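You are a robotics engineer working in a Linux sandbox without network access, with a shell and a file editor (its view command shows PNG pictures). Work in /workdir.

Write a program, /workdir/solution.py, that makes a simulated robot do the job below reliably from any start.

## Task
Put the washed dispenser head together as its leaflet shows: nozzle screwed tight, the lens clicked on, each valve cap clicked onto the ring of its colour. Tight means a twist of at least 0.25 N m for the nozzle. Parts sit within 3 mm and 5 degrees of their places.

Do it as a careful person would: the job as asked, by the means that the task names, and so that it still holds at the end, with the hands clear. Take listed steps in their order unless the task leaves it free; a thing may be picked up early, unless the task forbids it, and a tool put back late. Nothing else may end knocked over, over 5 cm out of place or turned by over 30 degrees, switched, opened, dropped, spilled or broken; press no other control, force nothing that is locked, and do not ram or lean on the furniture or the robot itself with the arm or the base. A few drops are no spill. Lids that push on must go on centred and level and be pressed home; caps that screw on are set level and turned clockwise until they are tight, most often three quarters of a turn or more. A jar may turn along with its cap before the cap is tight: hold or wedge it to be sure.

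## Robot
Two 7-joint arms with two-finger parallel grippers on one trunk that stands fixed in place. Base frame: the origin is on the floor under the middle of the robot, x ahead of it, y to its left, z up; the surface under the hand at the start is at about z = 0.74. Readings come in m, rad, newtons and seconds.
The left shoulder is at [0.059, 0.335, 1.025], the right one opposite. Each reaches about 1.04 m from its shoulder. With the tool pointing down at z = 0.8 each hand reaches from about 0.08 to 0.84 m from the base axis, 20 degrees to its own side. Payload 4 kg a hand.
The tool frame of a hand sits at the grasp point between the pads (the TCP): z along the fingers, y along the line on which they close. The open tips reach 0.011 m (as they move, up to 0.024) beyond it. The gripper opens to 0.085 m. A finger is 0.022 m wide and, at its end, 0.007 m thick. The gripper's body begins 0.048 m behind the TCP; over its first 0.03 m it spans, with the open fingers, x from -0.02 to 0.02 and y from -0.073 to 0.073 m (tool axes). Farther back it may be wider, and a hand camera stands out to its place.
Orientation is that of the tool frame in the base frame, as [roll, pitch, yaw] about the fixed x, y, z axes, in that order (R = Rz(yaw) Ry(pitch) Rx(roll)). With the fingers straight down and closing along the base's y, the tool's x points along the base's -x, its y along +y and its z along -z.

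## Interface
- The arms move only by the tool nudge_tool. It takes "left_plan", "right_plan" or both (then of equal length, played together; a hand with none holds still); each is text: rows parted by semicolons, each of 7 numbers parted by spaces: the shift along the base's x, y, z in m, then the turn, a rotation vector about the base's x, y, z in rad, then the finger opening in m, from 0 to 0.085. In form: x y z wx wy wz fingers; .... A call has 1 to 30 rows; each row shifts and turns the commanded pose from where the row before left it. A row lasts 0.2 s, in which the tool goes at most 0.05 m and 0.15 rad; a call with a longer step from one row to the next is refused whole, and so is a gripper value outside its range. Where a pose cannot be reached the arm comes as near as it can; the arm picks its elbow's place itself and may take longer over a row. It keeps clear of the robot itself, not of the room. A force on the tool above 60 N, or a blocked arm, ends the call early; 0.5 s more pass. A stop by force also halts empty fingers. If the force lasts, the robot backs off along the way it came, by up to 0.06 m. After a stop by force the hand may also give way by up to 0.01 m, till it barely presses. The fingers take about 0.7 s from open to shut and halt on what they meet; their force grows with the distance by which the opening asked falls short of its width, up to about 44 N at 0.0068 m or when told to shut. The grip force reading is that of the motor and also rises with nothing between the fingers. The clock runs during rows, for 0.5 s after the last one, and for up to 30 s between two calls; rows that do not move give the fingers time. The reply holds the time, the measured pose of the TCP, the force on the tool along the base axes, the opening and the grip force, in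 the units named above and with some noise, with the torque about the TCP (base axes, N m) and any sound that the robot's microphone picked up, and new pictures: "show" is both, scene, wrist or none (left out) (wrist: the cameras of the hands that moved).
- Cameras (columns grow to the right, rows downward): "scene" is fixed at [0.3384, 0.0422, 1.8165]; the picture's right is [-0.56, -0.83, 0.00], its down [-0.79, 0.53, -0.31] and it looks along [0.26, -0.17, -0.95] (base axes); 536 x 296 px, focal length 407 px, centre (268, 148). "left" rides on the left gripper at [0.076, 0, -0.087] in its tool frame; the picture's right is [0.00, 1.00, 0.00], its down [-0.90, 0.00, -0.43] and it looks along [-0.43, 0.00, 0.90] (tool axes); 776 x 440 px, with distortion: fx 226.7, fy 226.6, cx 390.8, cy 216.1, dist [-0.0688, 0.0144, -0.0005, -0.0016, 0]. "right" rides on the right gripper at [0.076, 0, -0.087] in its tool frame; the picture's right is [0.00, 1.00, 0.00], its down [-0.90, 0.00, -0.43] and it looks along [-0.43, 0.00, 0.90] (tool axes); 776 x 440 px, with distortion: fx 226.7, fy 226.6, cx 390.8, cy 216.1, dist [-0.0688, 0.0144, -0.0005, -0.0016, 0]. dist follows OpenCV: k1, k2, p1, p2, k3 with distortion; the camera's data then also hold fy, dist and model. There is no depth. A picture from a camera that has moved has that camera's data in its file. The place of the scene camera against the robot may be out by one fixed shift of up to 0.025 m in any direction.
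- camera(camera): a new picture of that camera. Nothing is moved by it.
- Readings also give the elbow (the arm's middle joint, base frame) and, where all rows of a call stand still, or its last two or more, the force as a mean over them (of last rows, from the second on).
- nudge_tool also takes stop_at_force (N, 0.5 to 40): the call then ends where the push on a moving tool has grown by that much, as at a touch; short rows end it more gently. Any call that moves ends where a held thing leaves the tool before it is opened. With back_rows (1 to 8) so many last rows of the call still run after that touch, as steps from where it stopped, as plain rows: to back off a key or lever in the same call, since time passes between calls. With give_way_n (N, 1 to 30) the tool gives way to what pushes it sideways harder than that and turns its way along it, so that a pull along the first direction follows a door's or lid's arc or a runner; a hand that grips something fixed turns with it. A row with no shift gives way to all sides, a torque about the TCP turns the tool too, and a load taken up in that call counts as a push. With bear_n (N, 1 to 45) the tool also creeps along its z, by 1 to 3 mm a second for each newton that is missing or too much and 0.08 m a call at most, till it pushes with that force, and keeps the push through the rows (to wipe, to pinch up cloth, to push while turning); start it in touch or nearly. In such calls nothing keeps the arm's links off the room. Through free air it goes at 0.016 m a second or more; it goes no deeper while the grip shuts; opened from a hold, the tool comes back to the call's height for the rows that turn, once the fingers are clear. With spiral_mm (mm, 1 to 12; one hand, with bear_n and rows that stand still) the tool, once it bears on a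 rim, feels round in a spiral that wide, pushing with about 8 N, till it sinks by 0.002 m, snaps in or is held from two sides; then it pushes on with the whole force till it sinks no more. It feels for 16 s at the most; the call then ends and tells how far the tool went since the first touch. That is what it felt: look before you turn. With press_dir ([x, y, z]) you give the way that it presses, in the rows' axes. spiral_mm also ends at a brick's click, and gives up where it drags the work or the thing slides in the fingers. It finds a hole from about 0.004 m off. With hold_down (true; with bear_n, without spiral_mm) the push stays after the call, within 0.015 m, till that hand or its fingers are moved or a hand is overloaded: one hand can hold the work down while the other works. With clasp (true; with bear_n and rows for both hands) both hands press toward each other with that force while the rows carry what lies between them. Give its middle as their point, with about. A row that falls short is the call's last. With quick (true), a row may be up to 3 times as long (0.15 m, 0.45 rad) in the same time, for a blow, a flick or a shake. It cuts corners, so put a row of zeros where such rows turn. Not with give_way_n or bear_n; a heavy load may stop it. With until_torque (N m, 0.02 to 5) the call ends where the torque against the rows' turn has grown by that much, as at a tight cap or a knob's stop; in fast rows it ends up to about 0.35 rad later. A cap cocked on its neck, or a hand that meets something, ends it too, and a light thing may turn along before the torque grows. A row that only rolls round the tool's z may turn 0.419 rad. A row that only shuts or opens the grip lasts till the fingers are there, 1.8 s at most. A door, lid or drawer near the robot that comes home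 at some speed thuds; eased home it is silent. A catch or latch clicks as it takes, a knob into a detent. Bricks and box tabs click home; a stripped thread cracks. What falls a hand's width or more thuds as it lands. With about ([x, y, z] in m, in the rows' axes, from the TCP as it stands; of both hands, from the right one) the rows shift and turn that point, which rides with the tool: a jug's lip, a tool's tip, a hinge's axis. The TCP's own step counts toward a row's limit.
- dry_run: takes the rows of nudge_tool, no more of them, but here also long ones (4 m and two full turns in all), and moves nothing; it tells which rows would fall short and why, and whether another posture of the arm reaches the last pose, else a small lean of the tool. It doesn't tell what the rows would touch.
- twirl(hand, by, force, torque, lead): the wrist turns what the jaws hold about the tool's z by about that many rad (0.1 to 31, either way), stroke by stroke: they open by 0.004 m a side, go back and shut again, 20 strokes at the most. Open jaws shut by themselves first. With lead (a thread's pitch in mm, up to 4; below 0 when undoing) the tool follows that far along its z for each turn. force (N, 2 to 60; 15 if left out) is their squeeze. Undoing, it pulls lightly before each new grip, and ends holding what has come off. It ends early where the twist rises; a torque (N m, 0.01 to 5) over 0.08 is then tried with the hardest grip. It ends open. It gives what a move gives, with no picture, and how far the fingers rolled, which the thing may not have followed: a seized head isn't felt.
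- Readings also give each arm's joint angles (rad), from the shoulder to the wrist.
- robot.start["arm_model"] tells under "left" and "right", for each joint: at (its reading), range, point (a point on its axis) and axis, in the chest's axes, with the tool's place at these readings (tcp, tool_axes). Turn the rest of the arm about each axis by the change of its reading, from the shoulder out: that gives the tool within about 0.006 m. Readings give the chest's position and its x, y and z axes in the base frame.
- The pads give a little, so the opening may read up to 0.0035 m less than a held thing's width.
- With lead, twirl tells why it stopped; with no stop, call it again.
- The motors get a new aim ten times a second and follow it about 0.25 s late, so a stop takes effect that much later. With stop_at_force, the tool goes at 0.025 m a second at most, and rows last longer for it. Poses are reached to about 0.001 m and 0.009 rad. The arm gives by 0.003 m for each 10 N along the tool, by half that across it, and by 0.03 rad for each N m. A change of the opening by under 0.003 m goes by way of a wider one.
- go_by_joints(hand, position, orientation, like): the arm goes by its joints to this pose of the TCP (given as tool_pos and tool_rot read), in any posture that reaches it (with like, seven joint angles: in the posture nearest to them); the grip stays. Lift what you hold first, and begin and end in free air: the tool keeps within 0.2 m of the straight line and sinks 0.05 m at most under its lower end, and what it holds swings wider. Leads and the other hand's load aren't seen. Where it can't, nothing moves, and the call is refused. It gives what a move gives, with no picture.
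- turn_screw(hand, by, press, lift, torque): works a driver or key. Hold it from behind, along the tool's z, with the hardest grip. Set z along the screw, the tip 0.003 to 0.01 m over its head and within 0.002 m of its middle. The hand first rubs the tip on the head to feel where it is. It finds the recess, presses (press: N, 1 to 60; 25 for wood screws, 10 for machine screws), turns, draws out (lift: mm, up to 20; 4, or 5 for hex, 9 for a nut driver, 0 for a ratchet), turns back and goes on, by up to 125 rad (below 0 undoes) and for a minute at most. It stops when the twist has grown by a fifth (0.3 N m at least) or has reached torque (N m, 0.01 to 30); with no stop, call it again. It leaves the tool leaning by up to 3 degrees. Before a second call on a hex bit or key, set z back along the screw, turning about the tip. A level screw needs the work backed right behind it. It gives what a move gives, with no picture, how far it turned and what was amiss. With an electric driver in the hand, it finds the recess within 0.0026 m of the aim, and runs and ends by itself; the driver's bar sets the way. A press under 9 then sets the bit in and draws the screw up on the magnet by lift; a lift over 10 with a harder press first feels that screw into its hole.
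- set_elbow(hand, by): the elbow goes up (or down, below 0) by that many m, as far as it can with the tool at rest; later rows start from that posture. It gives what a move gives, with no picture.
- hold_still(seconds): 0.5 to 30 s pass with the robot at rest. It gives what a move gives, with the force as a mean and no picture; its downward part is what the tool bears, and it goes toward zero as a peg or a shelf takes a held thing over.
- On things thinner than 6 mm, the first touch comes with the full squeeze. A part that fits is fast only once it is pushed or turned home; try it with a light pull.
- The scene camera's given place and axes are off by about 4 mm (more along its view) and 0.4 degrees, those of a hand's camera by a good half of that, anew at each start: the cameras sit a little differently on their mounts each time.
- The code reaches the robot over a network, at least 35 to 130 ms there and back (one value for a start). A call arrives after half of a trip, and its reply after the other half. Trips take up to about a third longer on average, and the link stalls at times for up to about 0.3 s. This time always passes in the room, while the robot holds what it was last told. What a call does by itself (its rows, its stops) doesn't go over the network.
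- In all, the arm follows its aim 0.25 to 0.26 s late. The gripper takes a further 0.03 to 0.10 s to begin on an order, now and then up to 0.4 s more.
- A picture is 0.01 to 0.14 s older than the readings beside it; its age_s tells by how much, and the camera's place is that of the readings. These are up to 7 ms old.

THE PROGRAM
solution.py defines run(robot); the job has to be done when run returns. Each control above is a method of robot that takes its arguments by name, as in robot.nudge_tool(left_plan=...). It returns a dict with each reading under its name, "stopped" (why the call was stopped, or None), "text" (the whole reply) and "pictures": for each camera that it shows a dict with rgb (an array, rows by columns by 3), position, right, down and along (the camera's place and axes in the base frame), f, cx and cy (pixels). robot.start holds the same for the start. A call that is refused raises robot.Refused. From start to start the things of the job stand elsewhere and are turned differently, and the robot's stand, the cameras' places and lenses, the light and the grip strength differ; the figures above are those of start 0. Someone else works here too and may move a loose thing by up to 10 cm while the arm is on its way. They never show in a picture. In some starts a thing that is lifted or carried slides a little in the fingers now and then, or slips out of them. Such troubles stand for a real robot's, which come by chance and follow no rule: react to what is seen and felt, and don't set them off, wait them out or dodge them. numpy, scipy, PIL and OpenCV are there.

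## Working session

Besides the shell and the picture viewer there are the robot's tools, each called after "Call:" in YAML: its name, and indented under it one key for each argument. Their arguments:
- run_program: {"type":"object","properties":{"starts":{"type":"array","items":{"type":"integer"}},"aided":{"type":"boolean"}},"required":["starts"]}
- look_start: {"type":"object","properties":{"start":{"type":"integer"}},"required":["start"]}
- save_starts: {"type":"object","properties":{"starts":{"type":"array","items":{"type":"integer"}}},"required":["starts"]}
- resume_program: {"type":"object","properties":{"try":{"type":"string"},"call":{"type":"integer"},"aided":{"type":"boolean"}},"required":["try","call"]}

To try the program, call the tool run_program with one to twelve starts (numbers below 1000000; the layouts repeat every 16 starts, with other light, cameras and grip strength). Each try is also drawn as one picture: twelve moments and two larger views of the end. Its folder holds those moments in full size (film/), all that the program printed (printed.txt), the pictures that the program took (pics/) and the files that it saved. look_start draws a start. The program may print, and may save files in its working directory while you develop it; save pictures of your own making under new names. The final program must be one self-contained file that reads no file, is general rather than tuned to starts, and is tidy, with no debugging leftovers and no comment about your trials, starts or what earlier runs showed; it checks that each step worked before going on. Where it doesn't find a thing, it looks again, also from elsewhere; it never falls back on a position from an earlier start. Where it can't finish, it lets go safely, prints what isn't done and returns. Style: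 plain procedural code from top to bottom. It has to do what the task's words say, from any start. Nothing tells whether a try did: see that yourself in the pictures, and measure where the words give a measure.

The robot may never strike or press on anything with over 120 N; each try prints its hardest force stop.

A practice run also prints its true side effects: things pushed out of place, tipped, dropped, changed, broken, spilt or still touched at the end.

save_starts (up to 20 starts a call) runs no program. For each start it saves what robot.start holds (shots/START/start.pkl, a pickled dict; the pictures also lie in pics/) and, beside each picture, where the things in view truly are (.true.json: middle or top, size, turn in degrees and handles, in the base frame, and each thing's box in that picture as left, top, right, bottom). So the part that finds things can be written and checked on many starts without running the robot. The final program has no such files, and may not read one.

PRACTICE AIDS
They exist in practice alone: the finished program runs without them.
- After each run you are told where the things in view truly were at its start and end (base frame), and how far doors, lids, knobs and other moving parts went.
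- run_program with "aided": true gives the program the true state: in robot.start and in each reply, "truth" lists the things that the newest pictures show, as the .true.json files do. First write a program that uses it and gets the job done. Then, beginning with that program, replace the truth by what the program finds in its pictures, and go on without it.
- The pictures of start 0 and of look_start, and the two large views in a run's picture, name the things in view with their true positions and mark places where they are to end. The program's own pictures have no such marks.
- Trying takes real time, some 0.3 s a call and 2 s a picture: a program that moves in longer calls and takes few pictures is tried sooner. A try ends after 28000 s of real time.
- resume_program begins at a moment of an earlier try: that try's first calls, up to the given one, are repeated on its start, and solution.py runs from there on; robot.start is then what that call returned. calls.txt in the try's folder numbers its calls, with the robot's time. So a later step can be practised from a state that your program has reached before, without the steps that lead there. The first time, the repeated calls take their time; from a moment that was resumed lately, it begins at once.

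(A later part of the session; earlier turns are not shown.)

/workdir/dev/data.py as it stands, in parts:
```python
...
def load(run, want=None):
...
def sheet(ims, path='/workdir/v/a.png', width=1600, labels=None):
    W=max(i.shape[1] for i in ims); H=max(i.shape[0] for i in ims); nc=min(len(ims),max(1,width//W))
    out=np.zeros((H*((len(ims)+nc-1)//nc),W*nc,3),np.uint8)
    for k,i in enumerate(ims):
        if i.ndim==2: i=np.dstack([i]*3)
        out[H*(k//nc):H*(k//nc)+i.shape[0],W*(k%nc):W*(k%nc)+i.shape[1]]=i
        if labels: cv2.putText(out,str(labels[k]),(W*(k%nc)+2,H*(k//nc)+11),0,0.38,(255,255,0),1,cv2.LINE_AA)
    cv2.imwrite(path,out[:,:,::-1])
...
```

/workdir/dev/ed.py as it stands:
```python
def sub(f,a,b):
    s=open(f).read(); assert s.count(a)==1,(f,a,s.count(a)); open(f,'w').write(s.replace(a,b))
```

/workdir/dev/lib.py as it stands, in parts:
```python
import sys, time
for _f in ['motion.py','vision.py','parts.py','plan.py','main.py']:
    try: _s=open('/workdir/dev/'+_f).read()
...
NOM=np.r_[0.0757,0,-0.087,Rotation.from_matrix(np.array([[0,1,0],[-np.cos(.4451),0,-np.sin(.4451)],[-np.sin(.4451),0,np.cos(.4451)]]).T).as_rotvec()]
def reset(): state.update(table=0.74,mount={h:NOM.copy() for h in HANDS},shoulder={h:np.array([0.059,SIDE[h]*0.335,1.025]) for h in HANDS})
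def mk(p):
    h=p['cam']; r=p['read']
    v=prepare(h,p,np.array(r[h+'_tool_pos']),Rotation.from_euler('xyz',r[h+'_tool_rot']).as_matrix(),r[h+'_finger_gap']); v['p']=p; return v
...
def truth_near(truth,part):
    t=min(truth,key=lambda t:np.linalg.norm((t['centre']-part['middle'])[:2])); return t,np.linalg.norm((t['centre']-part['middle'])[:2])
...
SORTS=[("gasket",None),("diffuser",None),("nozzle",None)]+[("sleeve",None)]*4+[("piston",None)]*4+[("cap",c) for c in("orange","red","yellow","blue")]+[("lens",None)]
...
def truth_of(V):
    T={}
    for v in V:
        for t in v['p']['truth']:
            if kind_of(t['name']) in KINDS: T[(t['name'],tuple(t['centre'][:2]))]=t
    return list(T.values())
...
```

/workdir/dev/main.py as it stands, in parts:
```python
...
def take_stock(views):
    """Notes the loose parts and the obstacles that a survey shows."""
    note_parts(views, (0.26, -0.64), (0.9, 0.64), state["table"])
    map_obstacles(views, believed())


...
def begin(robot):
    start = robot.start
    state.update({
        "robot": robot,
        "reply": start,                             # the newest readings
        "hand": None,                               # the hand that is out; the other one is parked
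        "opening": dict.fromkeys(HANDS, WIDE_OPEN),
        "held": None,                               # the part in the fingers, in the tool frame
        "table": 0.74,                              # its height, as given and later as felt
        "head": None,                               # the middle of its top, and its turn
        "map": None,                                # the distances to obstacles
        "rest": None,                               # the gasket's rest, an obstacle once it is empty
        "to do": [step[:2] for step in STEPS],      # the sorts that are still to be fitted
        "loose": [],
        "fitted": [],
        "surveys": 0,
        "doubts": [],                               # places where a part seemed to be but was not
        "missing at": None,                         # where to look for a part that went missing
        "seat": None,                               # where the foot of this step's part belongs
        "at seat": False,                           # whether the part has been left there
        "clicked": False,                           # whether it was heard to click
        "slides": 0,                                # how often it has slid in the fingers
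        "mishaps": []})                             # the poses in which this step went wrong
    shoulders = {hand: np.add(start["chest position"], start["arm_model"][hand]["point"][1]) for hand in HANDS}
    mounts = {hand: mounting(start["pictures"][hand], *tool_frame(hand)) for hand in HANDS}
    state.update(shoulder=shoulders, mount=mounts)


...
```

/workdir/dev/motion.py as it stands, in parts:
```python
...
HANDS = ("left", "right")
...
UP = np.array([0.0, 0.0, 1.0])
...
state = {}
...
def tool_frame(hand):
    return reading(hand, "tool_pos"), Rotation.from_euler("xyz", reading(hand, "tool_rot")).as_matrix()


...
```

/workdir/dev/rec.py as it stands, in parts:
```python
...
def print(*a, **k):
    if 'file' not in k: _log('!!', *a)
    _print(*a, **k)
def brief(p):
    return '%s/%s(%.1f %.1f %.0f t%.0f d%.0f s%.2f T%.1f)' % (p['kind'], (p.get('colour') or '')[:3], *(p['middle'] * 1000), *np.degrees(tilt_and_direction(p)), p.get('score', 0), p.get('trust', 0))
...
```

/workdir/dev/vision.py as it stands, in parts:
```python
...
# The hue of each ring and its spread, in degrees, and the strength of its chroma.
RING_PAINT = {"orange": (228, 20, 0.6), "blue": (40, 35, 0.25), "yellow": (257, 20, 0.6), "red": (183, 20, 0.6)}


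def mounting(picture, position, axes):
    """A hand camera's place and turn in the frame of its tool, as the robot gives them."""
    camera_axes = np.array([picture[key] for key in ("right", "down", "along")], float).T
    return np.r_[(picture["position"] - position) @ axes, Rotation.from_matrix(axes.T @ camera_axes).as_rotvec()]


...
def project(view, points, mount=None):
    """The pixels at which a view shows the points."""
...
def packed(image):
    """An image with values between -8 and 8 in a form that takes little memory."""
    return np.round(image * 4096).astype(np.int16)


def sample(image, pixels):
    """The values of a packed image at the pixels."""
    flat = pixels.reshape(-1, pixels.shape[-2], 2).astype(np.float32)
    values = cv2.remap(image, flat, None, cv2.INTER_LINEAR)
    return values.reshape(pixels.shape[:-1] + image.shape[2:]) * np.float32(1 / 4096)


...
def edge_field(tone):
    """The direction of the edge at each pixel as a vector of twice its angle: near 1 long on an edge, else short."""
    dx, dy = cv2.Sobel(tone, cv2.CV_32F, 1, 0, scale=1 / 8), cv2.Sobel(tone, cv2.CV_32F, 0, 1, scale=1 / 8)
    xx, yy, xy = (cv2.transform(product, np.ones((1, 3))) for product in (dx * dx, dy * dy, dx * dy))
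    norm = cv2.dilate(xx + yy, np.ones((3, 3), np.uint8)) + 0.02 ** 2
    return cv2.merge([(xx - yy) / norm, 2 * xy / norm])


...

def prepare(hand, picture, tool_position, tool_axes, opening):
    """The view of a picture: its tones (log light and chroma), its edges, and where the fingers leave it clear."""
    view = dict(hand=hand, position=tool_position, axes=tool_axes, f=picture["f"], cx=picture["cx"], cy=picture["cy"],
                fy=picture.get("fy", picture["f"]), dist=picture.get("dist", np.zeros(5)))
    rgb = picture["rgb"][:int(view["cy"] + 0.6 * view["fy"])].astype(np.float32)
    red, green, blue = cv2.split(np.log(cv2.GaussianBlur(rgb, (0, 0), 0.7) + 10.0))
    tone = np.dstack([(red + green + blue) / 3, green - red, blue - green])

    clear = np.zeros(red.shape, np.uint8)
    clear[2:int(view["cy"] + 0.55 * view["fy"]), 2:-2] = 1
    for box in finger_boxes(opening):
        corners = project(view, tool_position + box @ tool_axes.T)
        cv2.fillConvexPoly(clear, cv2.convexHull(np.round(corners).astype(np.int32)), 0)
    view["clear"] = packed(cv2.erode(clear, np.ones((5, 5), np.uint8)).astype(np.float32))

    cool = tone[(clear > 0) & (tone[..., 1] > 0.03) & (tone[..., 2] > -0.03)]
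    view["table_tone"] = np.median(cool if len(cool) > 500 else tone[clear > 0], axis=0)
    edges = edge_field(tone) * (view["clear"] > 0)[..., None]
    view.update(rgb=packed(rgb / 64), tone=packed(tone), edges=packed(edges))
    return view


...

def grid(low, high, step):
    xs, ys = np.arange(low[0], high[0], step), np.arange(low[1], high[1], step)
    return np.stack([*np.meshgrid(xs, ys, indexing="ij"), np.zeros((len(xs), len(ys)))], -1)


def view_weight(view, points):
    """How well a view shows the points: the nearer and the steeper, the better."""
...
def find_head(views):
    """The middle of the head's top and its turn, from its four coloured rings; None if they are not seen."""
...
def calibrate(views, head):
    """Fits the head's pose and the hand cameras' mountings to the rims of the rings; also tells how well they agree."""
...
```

View /workdir/v/a.png

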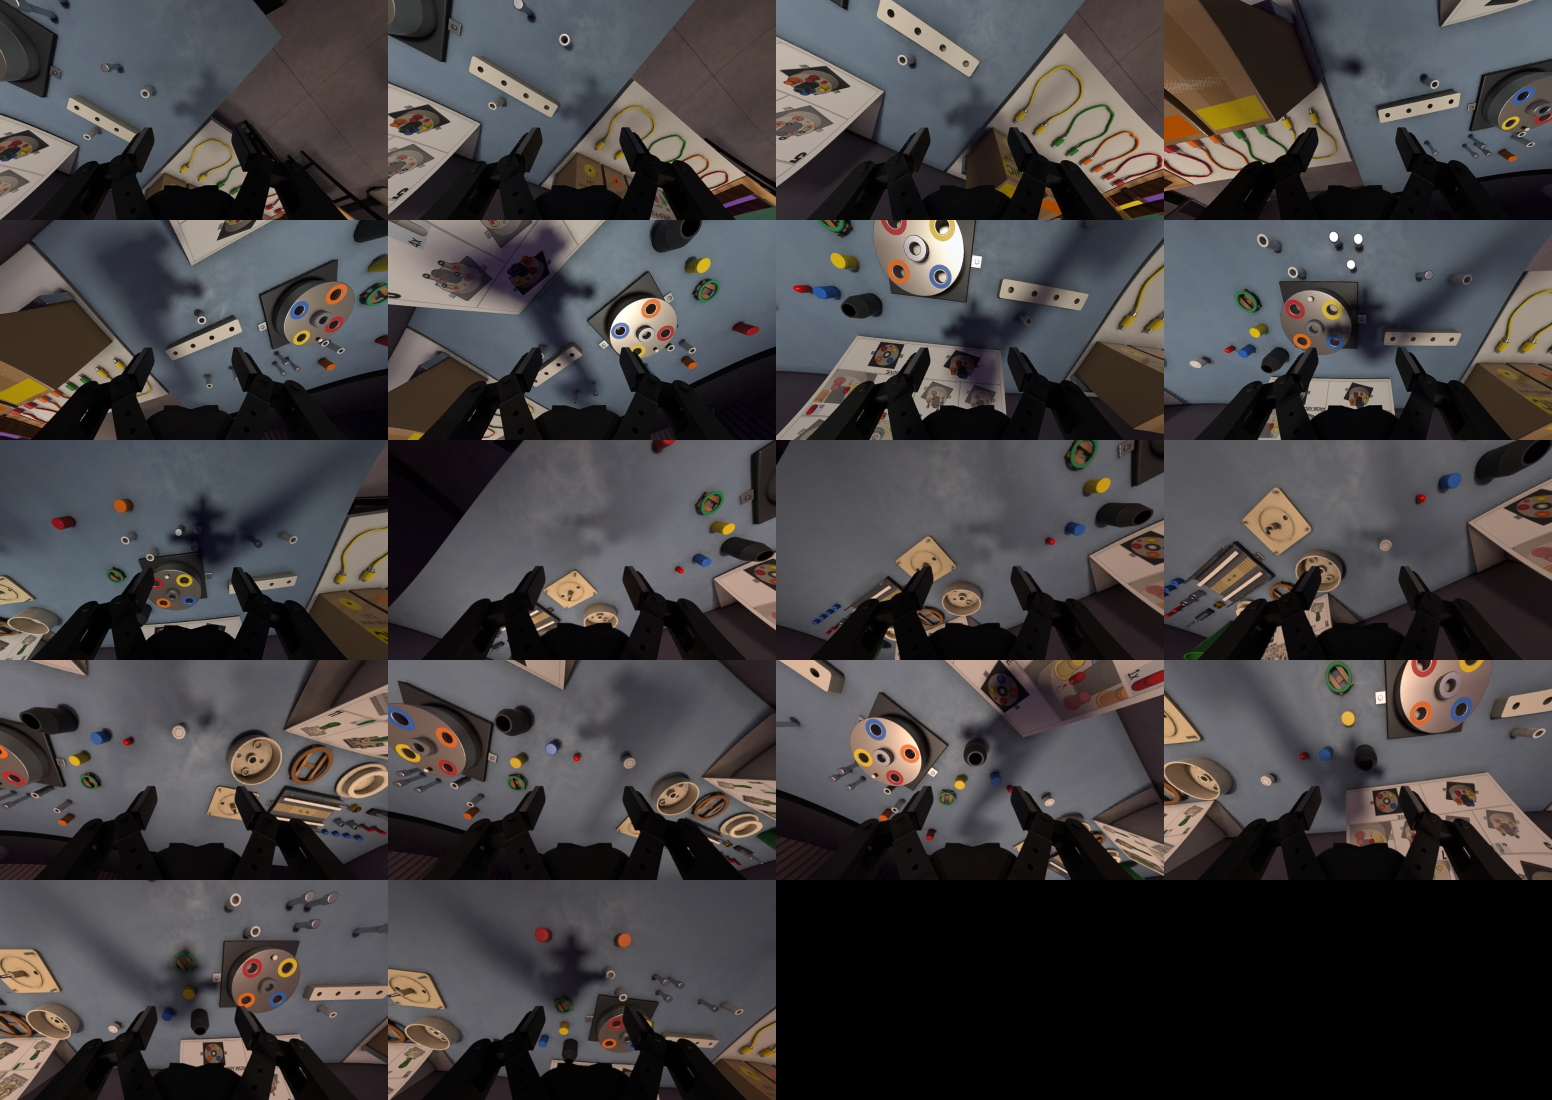

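```bash
cd /workdir/dev; cat > t61.py <<'EOF'
from lib import *
import os
def new_tone(view):
    pixels = project(view, grid((0.3, -0.5), (0.76, 0.5), 0.006) + state["table"] * UP)
    tones = sample(view["tone"], pixels)[sample(view["clear"], pixels) > 0.9]
    rough=np.median(tones, axis=0)
    T=view['tone'][view['clear']>0]/4096
    like=T[np.linalg.norm((T-rough)[:,1:],axis=1)<0.07]
    return rough,np.median(like,axis=0),len(tones)
out={}
for d in sorted(glob.glob('/workdir/runs/01[5-8]_*'))[int(sys.argv[1])::2]:
    run=d.split('/')[-1]; R=[]
    for p in load(run,lambda q:q['tag'] and q['cam']!='scene'):
        v=mk(p); r,f,n=new_tone(v); R.append((p['i'],p['tag'],p['cam'],v['table_tone'],r,f,n))
    out[run]=R
pickle.dump(out,open(f'tone{sys.argv[1]}.pkl','wb'))
EOF
(OMP_NUM_THREADS=1 python t61.py 0 & OMP_NUM_THREADS=1 python t61.py 1; wait); cat > t62.py <<'EOF'
import pickle,numpy as np
np.set_printoptions(precision=2,suppress=True,linewidth=170)
O={**pickle.load(open('tone0.pkl','rb')),**pickle.load(open('tone1.pkl','rb'))}
for run in sorted(O):
    s=run
    for cam in('left','right'):
        R=[r for r in O[run] if r[2]==cam]; old,rough,fine=(np.array([r[k] for r in R]) for k in(3,4,5)); m=np.median(fine,0)
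        dev=lambda a:np.linalg.norm((a-m)[:,1:],axis=1).max()
        s+=' | %s dev old %.2f rough %.2f fine %.2f dL %.2f %.2f n%d'%(m,dev(old),dev(rough),dev(fine),np.median((fine-old)[:,0]),np.abs((fine-old)[:,0]).max(),min(r[6] for r in R))
    print(s)
EOF
python t62.py
```

```text
015_start19 | [4.67 0.06 0.09] dev old 0.02 rough 0.13 fine 0.15 dL 0.01 0.61 n991 | [4.76 0.08 0.09] dev old 0.05 rough 0.05 fine 0.05 dL 0.01 0.09 n693
015_start64 | [4.85 0.06 0.09] dev old 0.01 rough 0.15 fine 0.19 dL 0.00 0.76 n680 | [4.78 0.07 0.11] dev old 0.01 rough 0.02 fine 0.01 dL 0.00 0.01 n886
015_start65 | [4.77 0.11 0.09] dev old 0.02 rough 0.03 fine 0.02 dL 0.01 0.05 n1485 | [4.64 0.12 0.12] dev old 0.02 rough 0.11 fine 0.13 dL 0.01 0.73 n1194
015_start66 | [4.91 0.06 0.05] dev old 0.02 rough 0.08 fine 0.03 dL 0.00 0.09 n1406 | [4.73 0.09 0.08] dev old 0.01 rough 0.07 fine 0.01 dL 0.01 0.04 n1338
015_start67 | [4.68 0.1  0.08] dev old 0.01 rough 0.12 fine 0.15 dL 0.01 0.61 n971 | [4.83 0.09 0.09] dev old 0.02 rough 0.03 fine 0.02 dL 0.01 0.02 n799
015_start68 | [4.65 0.08 0.09] dev old 0.01 rough 0.06 fine 0.01 dL 0.01 0.04 n1010 | [4.69 0.11 0.11] dev old 0.01 rough 0.05 fine 0.02 dL 0.01 0.05 n1085
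015_start69 | [4.7  0.09 0.06] dev old 0.02 rough 0.05 fine 0.01 dL 0.01 0.15 n670 | [4.77 0.04 0.02] dev old 0.02 rough 0.04 fine 0.02 dL -0.00 0.05 n1242
015_start70 | [4.86 0.06 0.12] dev old 0.02 rough 0.07 fine 0.02 dL 0.00 0.09 n400 | [5.03 0.11 0.13] dev old 0.02 rough 0.02 fine 0.02 dL 0.00 0.03 n1588
015_start71 | [4.97 0.1  0.11] dev old 0.02 rough 0.15 fine 0.19 dL 0.01 0.74 n1827 | [4.8  0.09 0.11] dev old 0.01 rough 0.04 fine 0.02 dL 0.01 0.17 n1409
015_start72 | [4.66 0.08 0.1 ] dev old 0.01 rough 0.11 fine 0.12 dL 0.00 0.73 n1168 | [4.72 0.08 0.1 ] dev old 0.01 rough 0.06 fine 0.01 dL 0.00 0.02 n1324
015_start73 | [4.63 0.08 0.09] dev old 0.01 rough 0.10 fine 0.11 dL 0.01 0.61 n581 | [4.8  0.08 0.06] dev old 0.01 rough 0.03 fine 0.01 dL 0.00 0.03 n213
015_start74 | [4.83 0.09 0.14] dev old 0.01 rough 0.12 fine 0.14 dL 0.01 0.52 n576 | [4.71 0.09 0.13] dev old 0.01 rough 0.18 fine 0.21 dL 0.00 0.02 n1564
016_start19 | [4.69 0.06 0.09] dev old 0.02 rough 0.13 fine 0.15 dL 0.00 0.60 n975 | [4.75 0.08 0.09] dev old 0.06 rough 0.06 fine 0.06 dL 0.01 0.04 n450
016_start32 | [4.68 0.1  0.09] dev old 0.01 rough 0.06 fine 0.01 dL 0.01 0.09 n648 | [4.61 0.1  0.09] dev old 0.01 rough 0.02 fine 0.01 dL 0.01 0.05 n1462
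016_start51 | [4.89 0.08 0.04] dev old 0.01 rough 0.13 fine 0.15 dL 0.00 0.58 n982 | [4.89 0.08 0.04] dev old 0.01 rough 0.02 fine 0.01 dL 0.01 0.02 n803
016_start67 | [4.68 0.1  0.08] dev old 0.01 rough 0.12 fine 0.14 dL 0.01 0.61 n952 | [4.85 0.08 0.08] dev old 0.02 rough 0.03 fine 0.02 dL 0.01 0.02 n750
016_start71 | [4.96 0.1  0.11] dev old 0.01 rough 0.03 fine 0.01 dL 0.01 0.05 n1884 | [nan nan nan] dev old nan rough nan fine nan dL nan nan n0
016_start75 | [4.56 0.18 0.12] dev old 0.02 rough 0.05 fine 0.01 dL 0.03 0.40 n182 | [4.92 0.16 0.11] dev old 0.02 rough 0.09 fine 0.10 dL 0.01 0.28 n1514
016_start76 | [4.74 0.04 0.09] dev old 0.01 rough 0.07 fine 0.03 dL -0.01 0.16 n1302 | [4.79 0.04 0.07] dev old 0.01 rough 0.05 fine 0.01 dL -0.00 0.05 n1328
016_start77 | [4.73 0.1  0.11] dev old 0.01 rough 0.13 fine 0.15 dL 0.01 0.75 n1010 | [4.84 0.08 0.1 ] dev old 0.03 rough 0.09 fine 0.09 dL 0.00 0.61 n237
016_start78 | [4.61 0.08 0.09] dev old 0.01 rough 0.03 fine 0.01 dL 0.01 0.04 n1109 | [4.72 0.11 0.1 ] dev old 0.01 rough 0.02 fine 0.01 dL 0.01 0.04 n824
016_start79 | [4.79 0.07 0.01] dev old 0.01 rough 0.02 fine 0.01 dL 0.01 0.07 n1345 | [4.8  0.08 0.02] dev old 0.01 rough 0.04 fine 0.01 dL 0.01 0.02 n1101
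017_start19 | [4.7  0.06 0.09] dev old 0.02 rough 0.13 fine 0.15 dL 0.00 0.63 n972 | [4.74 0.08 0.09] dev old 0.05 rough 0.05 fine 0.05 dL 0.01 0.03 n820
017_start32 | [4.67 0.1  0.09] dev old 0.01 rough 0.03 fine 0.01 dL 0.01 0.09 n680 | [4.62 0.1  0.09] dev old 0.01 rough 0.02 fine 0.01 dL 0.01 0.04 n819
017_start43 | [4.72 0.07 0.06] dev old 0.02 rough 0.02 fine 0.01 dL 0.01 0.05 n1151 | [4.65 0.06 0.05] dev old 0.03 rough 0.13 fine 0.14 dL 0.00 0.64 n1347
017_start71 | [4.96 0.1  0.11] dev old 0.01 rough 0.03 fine 0.01 dL 0.01 0.04 n1864 | [4.8  0.09 0.11] dev old 0.01 rough 0.07 fine 0.03 dL 0.01 0.15 n1109
017_start75 | [4.57 0.18 0.12] dev old 0.06 rough 0.02 fine 0.01 dL 0.03 0.56 n1168 | [4.94 0.16 0.11] dev old 0.03 rough 0.15 fine 0.17 dL 0.01 0.22 n1332
017_start80 | [4.8  0.13 0.09] dev old 0.01 rough 0.04 fine 0.01 dL 0.01 0.12 n785 | [4.66 0.08 0.08] dev old 0.01 rough 0.02 fine 0.01 dL 0.01 0.02 n848
017_start81 | [4.57 0.09 0.11] dev old 0.01 rough 0.03 fine 0.01 dL 0.01 0.04 n1452 | [4.57 0.12 0.14] dev old 0.04 rough 0.07 fine 0.04 dL 0.01 0.04 n1146
017_start82 | [4.65 0.03 0.08] dev old 0.01 rough 0.06 fine 0.02 dL -0.02 0.05 n1368 | [4.54 0.14 0.13] dev old 0.03 rough 0.13 fine 0.16 dL 0.01 0.75 n1286
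017_start83 | [4.73 0.09 0.08] dev old 0.01 rough 0.12 fine 0.14 dL 0.01 0.72 n989 | [4.7  0.11 0.08] dev old 0.02 rough 0.02 fine 0.02 dL 0.01 0.03 n836
017_start84 | [4.68 0.1  0.08] dev old 0.01 rough 0.09 fine 0.08 dL 0.01 0.88 n995 | [4.78 0.05 0.07] dev old 0.01 rough 0.05 fine 0.02 dL -0.00 0.02 n1108
018_start85 | [4.64 0.11 0.07] dev old 0.01 rough 0.05 fine 0.01 dL 0.01 0.06 n283 | [4.66 0.13 0.08] dev old 0.01 rough 0.02 fine 0.01 dL 0.01 0.06 n1480
018_start86 | [4.96 0.09 0.03] dev old 0.02 rough 0.03 fine 0.02 dL 0.01 0.09 n406 | [4.95 0.11 0.08] dev old 0.02 rough 0.02 fine 0.01 dL 0.00 0.03 n1604
018_start87 | [4.76 0.08 0.04] dev old 0.01 rough 0.03 fine 0.01 dL 0.00 0.02 n1875 | [nan nan nan] dev old nan rough nan fine nan dL nan nan n0
018_start88 | [4.79 0.1  0.06] dev old 0.02 rough 0.09 fine 0.07 dL 0.01 0.51 n1206 | [4.88 0.08 0.05] dev old 0.01 rough 0.06 fine 0.01 dL 0.01 0.02 n1349
018_start89 | [4.79 0.22 0.14] dev old 0.03 rough 0.11 fine 0.11 dL 0.01 0.69 n226 | [4.92 0.12 0.08] dev old 0.02 rough 0.03 fine 0.02 dL 0.01 0.13 n225
018_start90 | [4.88 0.1  0.1 ] dev old 0.02 rough 0.12 fine 0.14 dL 0.01 0.47 n538 | [4.8  0.14 0.12] dev old 0.01 rough 0.01 fine 0.01 dL 0.01 0.05 n1466
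018_start91 | [4.7  0.06 0.08] dev old 0.01 rough 0.02 fine 0.01 dL 0.00 0.02 n1183 | [4.74 0.11 0.09] dev old 0.02 rough 0.15 fine 0.19 dL 0.01 0.54 n1370
018_start92 | [4.67 0.09 0.09] dev old 0.01 rough 0.02 fine 0.01 dL 0.01 0.07 n2456 | [ 4.64 -0.01  0.05] dev old 0.74 rough 0.02 fine 0.01 dL 0.28 1.37 n2534
018_start93 | [4.8  0.05 0.08] dev old 0.01 rough 0.13 fine 0.15 dL -0.00 0.76 n999 | [4.76 0.1  0.08] dev old 0.01 rough 0.03 fine 0.01 dL 0.01 0.04 n1287
018_start94 | [4.65 0.11 0.06] dev old 0.01 rough 0.02 fine 0.01 dL 0.01 0.06 n1129 | [4.78 0.11 0.08] dev old 0.01 rough 0.02 fine 0.01 dL 0.01 0.04 n814
numpy/_core/fromnumeric.py:3860: RuntimeWarning: Mean of empty slice.
  return _methods._mean(a, axis=axis, dtype=dtype,
numpy/_core/_methods.py:136: RuntimeWarning: invalid value encountered in divide
  ret = um.true_divide(
```

Call:
save_starts:
  starts: [100,101,102,103,104,105,106,107,108,109,110,111,112,113,114,115,116,117,118,119]

```text
shots/100: start.pkl, pics/000_scene.true.json, pics/000_right.true.json, pics/000_left.true.json
shots/101: start.pkl, pics/000_scene.true.json, pics/000_right.true.json, pics/000_left.true.json
shots/102: start.pkl, pics/000_scene.true.json, pics/000_right.true.json, pics/000_left.true.json
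shots/103: start.pkl, pics/000_scene.true.json, pics/000_right.true.json, pics/000_left.true.json
shots/104: start.pkl, pics/000_scene.true.json, pics/000_right.true.json, pics/000_left.true.json
shots/105: start.pkl, pics/000_scene.true.json, pics/000_right.true.json, pics/000_left.true.json
shots/106: start.pkl, pics/000_scene.true.json, pics/000_right.true.json, pics/000_left.true.json
shots/107: start.pkl, pics/000_scene.true.json, pics/000_right.true.json, pics/000_left.true.json
shots/108: start.pkl, pics/000_scene.true.json, pics/000_right.true.json, pics/000_left.true.json
shots/109: start.pkl, pics/000_scene.true.json, pics/000_right.true.json, pics/000_left.true.json
shots/110: start.pkl, pics/000_scene.true.json, pics/000_right.true.json, pics/000_left.true.json
shots/111: start.pkl, pics/000_scene.true.json, pics/000_right.true.json, pics/000_left.true.json
shots/112: start.pkl, pics/000_scene.true.json, pics/000_right.true.json, pics/000_left.true.json
shots/113: start.pkl, pics/000_scene.true.json, pics/000_right.true.json, pics/000_left.true.json
shots/114: start.pkl, pics/000_scene.true.json, pics/000_right.true.json, pics/000_left.true.json
shots/115: start.pkl, pics/000_scene.true.json, pics/000_right.true.json, pics/000_left.true.json
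shots/116: start.pkl, pics/000_scene.true.json, pics/000_right.true.json, pics/000_left.true.json
shots/117: start.pkl, pics/000_scene.true.json, pics/000_right.true.json, pics/000_left.true.json
shots/118: start.pkl, pics/000_scene.true.json, pics/000_right.true.json, pics/000_left.true.json
shots/119: start.pkl, pics/000_scene.true.json, pics/000_right.true.json, pics/000_left.true.json
```

```bash
cd /workdir/dev; python - <<'EOF'
from ed import sub
sub('vision.py','''def prepare(hand, picture''','''def table_tone(view):
    """The tone of the table in a view: that of the pixels whose chroma this camera mostly sees over the work place."""
    known = state["tones"][view["hand"]]
    pixels = project(view, grid((0.3, -0.5), (0.76, 0.5), 0.01) + state["table"] * UP)
    on_table = sample(view["clear"], pixels) > 0.9
    if on_table.any():
        known.append(np.median(sample(view["tone"], pixels)[on_table], axis=0))
    usual = np.median(known, axis=0)
    tones = view["tone"][view["clear"] > 0][::3] / PACKING
    alike = tones[np.linalg.norm((tones - usual)[:, 1:], axis=1) < 0.07]
    return np.median(alike, axis=0) if len(alike) > 500 else usual


def prepare(hand, picture''')
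sub('vision.py','''    view["clear"] = packed(cv2.erode(clear, np.ones((5, 5), np.uint8)).astype(np.float32))

    cool = tone[(clear > 0) & (tone[..., 1] > 0.03) & (tone[..., 2] > -0.03)]
    view["table_tone"] = np.median(cool if len(cool) > 500 else tone[clear > 0], axis=0)
    edges = edge_field(tone) * (view["clear"] > 0)[..., None]
    view.update(rgb=packed(rgb / 64), tone=packed(tone), edges=packed(edges))
    return view
''','''    clear = cv2.erode(clear, np.ones((5, 5), np.uint8)).astype(np.float32)

    edges = edge_field(tone) * clear[..., None]
    view.update(rgb=packed(rgb / 64), tone=packed(tone), edges=packed(edges), clear=packed(clear))
    return dict(view, table_tone=table_tone(view))
''')
sub('vision.py','''np.round(image * 4096)''','''np.round(image * PACKING)''')
sub('vision.py','''np.float32(1 / 4096)''','''np.float32(1 / PACKING)''')
sub('vision.py','''"red": (183, 20, 0.6)}
''','''"red": (183, 20, 0.6)}
PACKING = 4096
''')
g='''def grid(low, high, step):
    xs, ys = np.arange(low[0], high[0], step), np.arange(low[1], high[1], step)
    return np.stack([*np.meshgrid(xs, ys, indexing="ij"), np.zeros((len(xs), len(ys)))], -1)


'''
sub('vision.py',g,'')
sub('vision.py','def mounting(',g+'def mounting(')
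sub('main.py','''        "held": None, ''','''        "tones": {hand: [] for hand in HANDS},      # the table's tone in each picture of a hand
        "held": None, ''')
sub('lib.py','def reset(): state.update(table=0.74,','def reset(): state.update(tones={h:[] for h in HANDS},table=0.74,')
EOF
cat > t63.py <<'EOF'
# camera statistics of saved starts
from lib import *
import os
def stats(n):
    S=pickle.load(open(f'/workdir/shots/{n}/start.pkl','rb')); reset(); state['reply']=S; out=[]
    for h in HANDS:
        p=S['pictures'][h]; state['mount'][h]=mounting(p,*tool_frame(h)); v=prepare(h,p,*tool_frame(h),0.085)
        T=v['tone']/4096; m=(np.linalg.norm((T-v['table_tone'])[...,1:],axis=-1)<0.06)&(v['clear']>0); m=cv2.erode(m.astype(np.uint8),np.ones((5,5)))>0
        g=np.log(p['rgb'][:T.shape[0]].astype(np.float32).mean(2)+10); hp=g-cv2.GaussianBlur(g,(0,0),2)
        noise=1.48*np.median(np.abs(hp[m])) if m.any() else 9
        G=p['rgb'].astype(np.float32).mean(2); gr=lambda s:np.hypot(*np.gradient(cv2.GaussianBlur(G,(0,0),s)))
        a,b=gr(0.5),gr(2.0); top=(b>np.percentile(b,99)); sharp=np.median(cv2.dilate(a,np.ones((3,3)))[top]/b[top])
        out+=[*v['table_tone'],noise*100,sharp]
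    return out
N=sorted(int(d) for d in os.listdir('/workdir/shots')); A=np.array([stats(n) for n in N]); pickle.dump((N,A),open('stats.pkl','wb'))
B=A.reshape(-1,5); print(len(N)); print(np.percentile(B,[0,5,50,95,100],axis=0))
for k,name in enumerate(('light','g-r','b-g','noise','sharp')):
    o=np.argsort(B[:,k]); print(name,'low',[(N[i//2],'LR'[i%2],round(float(B[i,k]),2)) for i in o[:4]],'high',[(N[i//2],'LR'[i%2],round(float(B[i,k]),2)) for i in o[-4:]])
EOF
python t63.py; cat > t64.py <<'EOF'
from lib import *
for run in sys.argv[1:]:
    ps=load(run,lambda q:q['tag']=='survey' and q['read']['t']<100 or q['tag']=='head'); reset()
    V=[mk(p) for p in ps if p['tag']=='survey']; H=[mk(p) for p in ps if p['tag']=='head']
    state.update({'to do':list(SORTS)},loose=[],fitted=[],doubts=[],mishaps=[],hand=None,held=None,map=None)
    head=find_head(V); state['head'],ag=calibrate(H,np.r_[head[:2],.795,head[3]]); take_stock(V); T=truth_of(V)
    print(run,ag,[(brief(p),round(truth_near(T,p)[1]*1000,1)) for p in state['loose']])
    M=state['map'][0]; sheet([np.dstack([(M[...,k]<0)*255 for k in range(3)]).astype(np.uint8)[::-1,::-1]])
EOF
python t64.py 018_start92
```

```text
36
[[4.42 0.04 0.01 0.62 1.87]
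 [4.52 0.04 0.02 0.67 2.06]
 [4.68 0.09 0.08 0.77 2.54]
 [4.9  0.16 0.16 0.83 3.02]
 [4.98 0.16 0.18 0.89 3.1 ]]
light low [(1, 'L', 4.42), (4, 'L', 4.45), (11, 'R', 4.5), (117, 'R', 4.51)] high [(105, 'R', 4.91), (105, 'L', 4.91), (3, 'L', 4.92), (106, 'R', 4.98)]
g-r low [(12, 'L', 0.04), (10, 'L', 0.04), (12, 'R', 0.04), (115, 'R', 0.04)] high [(6, 'L', 0.16), (110, 'R', 0.16), (7, 'R', 0.16), (14, 'R', 0.16)]
b-g low [(1, 'L', 0.01), (107, 'R', 0.02), (11, 'R', 0.02), (0, 'L', 0.02)] high [(14, 'R', 0.16), (2, 'L', 0.17), (102, 'R', 0.17), (2, 'R', 0.18)]
noise low [(3, 'L', 0.62), (105, 'L', 0.62), (105, 'R', 0.63), (9, 'L', 0.66)] high [(8, 'R', 0.83), (117, 'R', 0.84), (11, 'R', 0.88), (1, 'L', 0.89)]
sharp low [(13, 'L', 1.87), (117, 'L', 1.87), (0, 'L', 1.94), (6, 'R', 2.01)] high [(107, 'L', 3.02), (8, 'R', 3.07), (106, 'R', 3.09), (101, 'R', 3.1)]
018_start92 0.754841250887254 [('cap/yel(614.1 -143.1 756 t0 d0 s0.77 T9.4)', np.float64(0.1)), ('nozzle/(703.3 -117.0 772 t0 d0 s0.66 T9.3)', np.float64(0.3)), ('gasket/(538.6 -151.0 752 t0 d0 s0.80 T8.3)', np.float64(0.4)), ('diffuser/(736.8 -389.4 754 t0 d0 s0.68 T8.2)', np.float64(0.4)), ('cap/blu(684.5 -208.8 756 t0 d0 s0.68 T8.2)', np.float64(0.9)), ('cap/ora(348.6 -36.6 756 t0 d0 s0.80 T7.7)', np.float64(0.7)), ('cap/red(361.4 -203.1 756 t0 d0 s0.76 T7.2)', np.float64(1.1)), ('sleeve/(475.7 341.7 760 t0 d0 s0.62 T6.8)', np.float64(0.4)), ('sleeve/(474.2 -6.0 760 t0 d0 s0.63 T6.8)', np.float64(0.2)), ('sleeve/(422.2 -50.2 760 t0 d0 s0.59 T6.3)', np.float64(0.3)), ('lens/(686.1 -270.4 751 t0 d0 s0.71 T5.7)', np.float64(0.4)), ('piston/(460.6 106.9 764 t0 d0 s0.57 T5.5)', np.float64(1.0)), ('sleeve/(688.3 267.9 760 t0 d0 s0.54 T5.3)', np.float64(0.3)), ('piston/(421.4 118.9 764 t0 d0 s0.54 T5.0)', np.float64(0.4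)), ('piston/(472.2 253.3 764 t0 d0 s0.56 T4.9)', np.float64(0.7)), ('piston/(418.9 78.4 764 t0 d0 s0.52 T4.8)', np.float64(0.4)), ('piston/(842.4 -77.8 761 t40 d169 s0.40 T1.8)', np.float64(144.8)), ('piston/(644.7 377.3 747 t85 d90 s0.31 T1.4)', np.float64(117.6)), ('diffuser/(621.4 385.4 754 t0 d0 s0.26 T1.3)', np.float64(135.0))]
```

```bash
cd /workdir; ls; ls dev; wc -l dev/*.py | tail -80; cat dev/build.py
```

```text
dev
pics
runs
shots
solution.py
start0
v
base.py
build.py
c0.log
c1.log
cand
caps.pkl
data.py
e1.py
e2.py
e3.py
e4.py
ed.py
eps.pkl
feat0.pkl
feat1.pkl
g0.pkl
g1.pkl
geo.py
lib.py
main.py
motion.py
old
parts.py
plan.py
rec.py
show.py
stats.pkl
summ.py
t1.py
t10.py
t11.py
t12.py
t13.py
t14.py
t15.py
t16.py
t17.py
t18.py
t19.py
t2.py
t20.py
t21.py
t22.py
t23.py
t24.py
t25.py
t26.py
t27.py
t28.py
t29.py
t3.py
t30.py
t31.py
t32.py
t33.py
t34.py
t35.py
t36.py
t37.py
t38.py
t39.py
t4.py
t40.py
t41.py
t42.py
t43.py
t44.py
t45.py
t46.py
t47.py
t48.py
t49.py
t5.py
t50.py
t51.py
t52.py
t53.py
t54.py
t55.py
t56.py
t57.py
t58.py
t59.py
t6.py
t60.py
t61.py
t62.py
t63.py
t64.py
t7.py
t8.py
t9.py
tone0.pkl
tone1.pkl
true0.pkl
true1.pkl
vision.py
x0.pkl
    82 dev/e1.py
     8 dev/e2.py
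   146 dev/e3.py
    15 dev/e4.py
     2 dev/ed.py
    43 dev/geo.py
    53 dev/lib.py
   519 dev/main.py
   198 dev/motion.py
   312 dev/parts.py
   226 dev/plan.py
    43 dev/rec.py
    17 dev/show.py
    18 dev/summ.py
     7 dev/t1.py
    15 dev/t10.py
    18 dev/t11.py
    16 dev/t12.py
    13 dev/t13.py
    19 dev/t14.py
    14 dev/t15.py
    16 dev/t16.py
    20 dev/t17.py
    16 dev/t18.py
     6 dev/t19.py
    28 dev/t2.py
    15 dev/t20.py
    20 dev/t21.py
     8 dev/t22.py
    12 dev/t23.py
    11 dev/t24.py
    14 dev/t25.py
    23 dev/t26.py
    22 dev/t27.py
    13 dev/t28.py
    13 dev/t29.py
    13 dev/t3.py
    16 dev/t30.py
    13 dev/t31.py
    21 dev/t32.py
     8 dev/t33.py
    11 dev/t34.py
    14 dev/t35.py
    15 dev/t36.py
    17 dev/t37.py
    23 dev/t38.py
    16 dev/t39.py
    18 dev/t4.py
    15 dev/t40.py
    11 dev/t41.py
     9 dev/t42.py
     8 dev/t43.py
    27 dev/t44.py
    34 dev/t45.py
    36 dev/t46.py
    13 dev/t47.py
    17 dev/t48.py
    12 dev/t49.py
    13 dev/t5.py
    34 dev/t50.py
    24 dev/t51.py
    11 dev/t52.py
    17 dev/t53.py
    10 dev/t54.py
     5 dev/t55.py
    15 dev/t56.py
    16 dev/t57.py
     9 dev/t58.py
    23 dev/t59.py
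    17 dev/t6.py
     6 dev/t60.py
    16 dev/t61.py
    10 dev/t62.py
    18 dev/t63.py
     8 dev/t64.py
    40 dev/t7.py
    19 dev/t8.py
    21 dev/t9.py
   223 dev/vision.py
  3042 total
import sys,re
final='final' in sys.argv
src=''.join(open('/workdir/dev/'+f).read() for f in ['motion.py','vision.py','parts.py','plan.py','main.py'])
if final: src=''.join(l for l in src.splitlines(True) if not l.rstrip().endswith('#D'))
else:
    src+=open('/workdir/dev/rec.py').read()
    for a in sys.argv[1:]: src+='\n'+open('/workdir/dev/'+a).read()
compile(src,'solution.py','exec')
open('/workdir/solution.py','w').write(src); print(len(src.splitlines()),'lines')
```

```bash
cd /workdir/dev; cat motion.py
```

```text
"""Puts the washed dispenser head together in the order of its leaflet.

The hand cameras survey the table and find the head and the loose parts by their outlines. Each part is then looked at
closely, stood up if it lies, set into its seat by feel, pressed or screwed home, and checked with the finger tips.
A step that goes wrong raises RuntimeError; the part is then put down or looked for, and tried again.

A hand's pose is an array (x, y, z, yaw, lean): the fingers close across the heading yaw and lean forward along it.
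A part is a dict with its kind, its colour, its middle and its axis, which points from its foot to its top.
A sort is a pair of kind and colour. A view is a prepared picture, with the pose of the hand that took it.
"""
import cv2
import numpy as np
from scipy import ndimage
from scipy.optimize import least_squares
from scipy.spatial.transform import Rotation

HANDS = ("left", "right")
SIDE = {"left": 1.0, "right": -1.0}
UP = np.array([0.0, 0.0, 1.0])
STILL = np.zeros(6)
WIDE_OPEN = 0.085
CAMERA_PLACE = np.array([0.076, 0.0, -0.087])
WRIST_TO_TCP = 0.3095
WRIST_MIDDLE = 2.8
PAD_HALF_WIDTH = 0.011
PARKED_JOINTS = [-1.3, 0.4, -0.9, 2.1, 0.4, 0.9, 1.8]

# All that is known of the robot and the job; begin() lists its entries.
state = {}


def report(subject, mishap):
    print(f"{subject}: {str(mishap).split(';')[0]}")


# ---------------------------------------------------------------- moving the hands

def heading(angle):
    return np.stack([np.cos(angle), np.sin(angle), np.zeros_like(angle)], -1)


def unwind(angle, near):
    return near + (angle - near + np.pi) % (2 * np.pi) - np.pi


def attitude(yaw, lean):
    """The tool's axes as the columns of a matrix."""
    ahead, cosine, sine = heading(yaw), np.cos(lean)[..., None], np.sin(lean)[..., None]
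    return np.stack([-cosine * ahead - sine * UP, np.cross(UP, ahead), sine * ahead - cosine * UP], -1)


def poses_from(positions, yaws, lean):
    return np.stack(np.broadcast_arrays(*np.moveaxis(positions, -1, 0), yaws, lean), -1)


def at_height(pose, z):
    return np.r_[pose[:2], z, pose[3:]]


def tip_reach(opening):
    """How far the finger tips reach beyond the TCP."""
    return np.sqrt(0.0575 ** 2 - (0.037 - (0.0854 - opening) / 2) ** 2) - 0.0334


def tip_drop(opening, lean):
    """How far the lowest corner of the finger tips lies below the TCP."""
    return tip_reach(opening) * np.cos(lean) + PAD_HALF_WIDTH * np.abs(np.sin(lean))


def reading(hand, name):
    return np.array(state["reply"][f"{hand}_{name}"], float)


def tool_frame(hand):
    return reading(hand, "tool_pos"), Rotation.from_euler("xyz", reading(hand, "tool_rot")).as_matrix()


def middle_yaw(hand, positions):
    """The yaw at which the wrist is in the middle of its range."""
    offset = positions - state["shoulder"][hand]
    return np.arctan2(offset[..., 1], offset[..., 0]) + SIDE[hand] * WRIST_MIDDLE


def pose_of(hand):
    position, axes = tool_frame(hand)
    rough = middle_yaw(hand, position - WRIST_TO_TCP * axes[:, 2]) - SIDE[hand] * reading(hand, "joint angles")[6]
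    yaw = unwind(np.arctan2(-axes[0, 1], axes[1, 1]), rough)
    return np.r_[position, yaw, np.arctan2(axes[:, 2] @ heading(yaw), -axes[2, 2])]


def rows_text(hand, steps):
    return "; ".join(" ".join(f"{value:.5f}" for value in (*step, state["opening"][hand])) for step in steps)


def nudge(hand, steps, **options):
    reply = state["reply"] = state["robot"].nudge_tool(**{f"{hand}_plan": rows_text(hand, steps)}, **options)
    state["clicked"] |= "snap" in reply["text"]
    return reply


def play(hand, steps, **options):
    """Runs the steps, and tells whether a touch that was asked for ended them."""
    for first in range(0, len(steps), 30):
        reply = nudge(hand, steps[first:first + 30], **options)
        if reply["stopped"] and "as was asked" in reply["stopped"]:
            return True
        if reply["stopped"]:
            raise RuntimeError(reply["stopped"])
    return False


def steps_through(hand, poses, stride=0.045, twist=0.13):
    """Steps that lead from where the hand is through the poses."""
    here, axes, steps = pose_of(hand), tool_frame(hand)[1], []
    for goal in poses:
        change = goal - here
        count = max(1, np.ceil(np.linalg.norm(change[:3]) / stride), np.ceil(np.linalg.norm(change[3:]) / twist))
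        for share in np.arange(1, count + 1) / count:
            following = attitude(*(here + share * change)[3:])
            steps.append(np.r_[change[:3] / count, Rotation.from_matrix(following @ axes.T).as_rotvec()])
            axes = following
        here = goal
    return steps


def move(hand, *poses):
    """Takes a hand through the poses, with a second go at the last one if it falls short."""
    for way in (poses, poses[-1:]):
        play(hand, steps_through(hand, way))
        if np.all(np.abs(pose_of(hand) - poses[-1]) < (0.006, 0.006, 0.006, 0.06, 0.06)):
            return
    raise RuntimeError("the hand could not reach its aim")


def set_fingers(hand, opening):
    state["opening"][hand] = opening
    play(hand, [STILL])


def lower(hand, z, force=4.0, gently=0.0):
    """Lowers the TCP to the height z, slowly over the last stretch, and tells whether a touch stopped it."""
    way = reading(hand, "tool_pos")[2] - z
    steps = []
    for length, stride in ((way - gently, 0.04), (min(gently, way), 0.002)):
        count = int(np.ceil(length / stride))
        steps += [np.r_[-UP * length / count, 0, 0, 0] for _ in range(count)]
    return play(hand, steps, stop_at_force=force)


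def centre_over(hand, held_point, target, sink=0.0):
    """Sinks a little, or until a touch, while a point that rides with the tool is kept above a target.

    The corrections grow ever smaller, which evens out the play of the joints.
    """
    for share in 1 / np.arange(2, 7):
        position, axes = tool_frame(hand)
        miss = (target - position - axes @ held_point)[:2]
        if play(hand, [np.r_[share * miss, -sink / 5, 0, 0, 0]], stop_at_force=5.0):
            return


def cruise_height(position):
    """The height of the TCP at which the hand and its load pass over everything."""
    distance = 0.0 if state["head"] is None else np.linalg.norm(position[..., :2] - state["head"][:2], axis=-1)
    return state["table"] + np.interp(distance, (0.16, 0.26), (0.185, 0.135))


def route(start, goal):
    """Poses that lead up and across to the goal. Long ways and turns keep back from what stands behind the head."""
    corners = [start, goal]
    if state["head"] is not None and abs(goal[1] - start[1]) + 0.1 * np.abs(goal[3:] - start[3:]).sum() > 0.1:
        corners[1:1] = [np.r_[min(pose[0], state["head"][0] + 0.07), pose[1:]] for pose in corners]
    poses = [start]
    for first, second in zip(corners, corners[1:]):
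        if np.abs(second - first).max() > 1e-6:
            poses += list(np.linspace(first, second, 2 + int(np.linalg.norm((second - first)[:2]) / 0.09))[1:])
    return [at_height(pose, max(pose[2], cruise_height(pose))) for pose in poses]


def park(hand):
    """Takes a hand out of the way, and its arm back into an easy posture."""
    here = pose_of(hand)
    if here[2] < state["table"] + 0.24:
        move(hand, *route(here, np.r_[min(here[0], 0.45), here[1], state["table"] + 0.26, here[3], 0.0]))
    yaw = SIDE[hand] * 1.6
    state["reply"] = state["robot"].go_by_joints(
        hand=hand, position=[0.32, SIDE[hand] * 0.52, state["table"] + 0.28],
        orientation=list(Rotation.from_matrix(attitude(yaw, 0.0)).as_euler("xyz")), like=PARKED_JOINTS)


def travel(hand, goal):
    """Takes a hand to cruise height above a pose, after parking the other one and righting a flipped wrist."""
    if state["hand"] not in (None, hand):
        park(state["hand"])
    state["hand"] = hand
    if abs(reading(hand, "joint angles")[4]) > 2.0 and not state["held"]:
        park(hand)
    move(hand, *route(pose_of(hand), goal))
```

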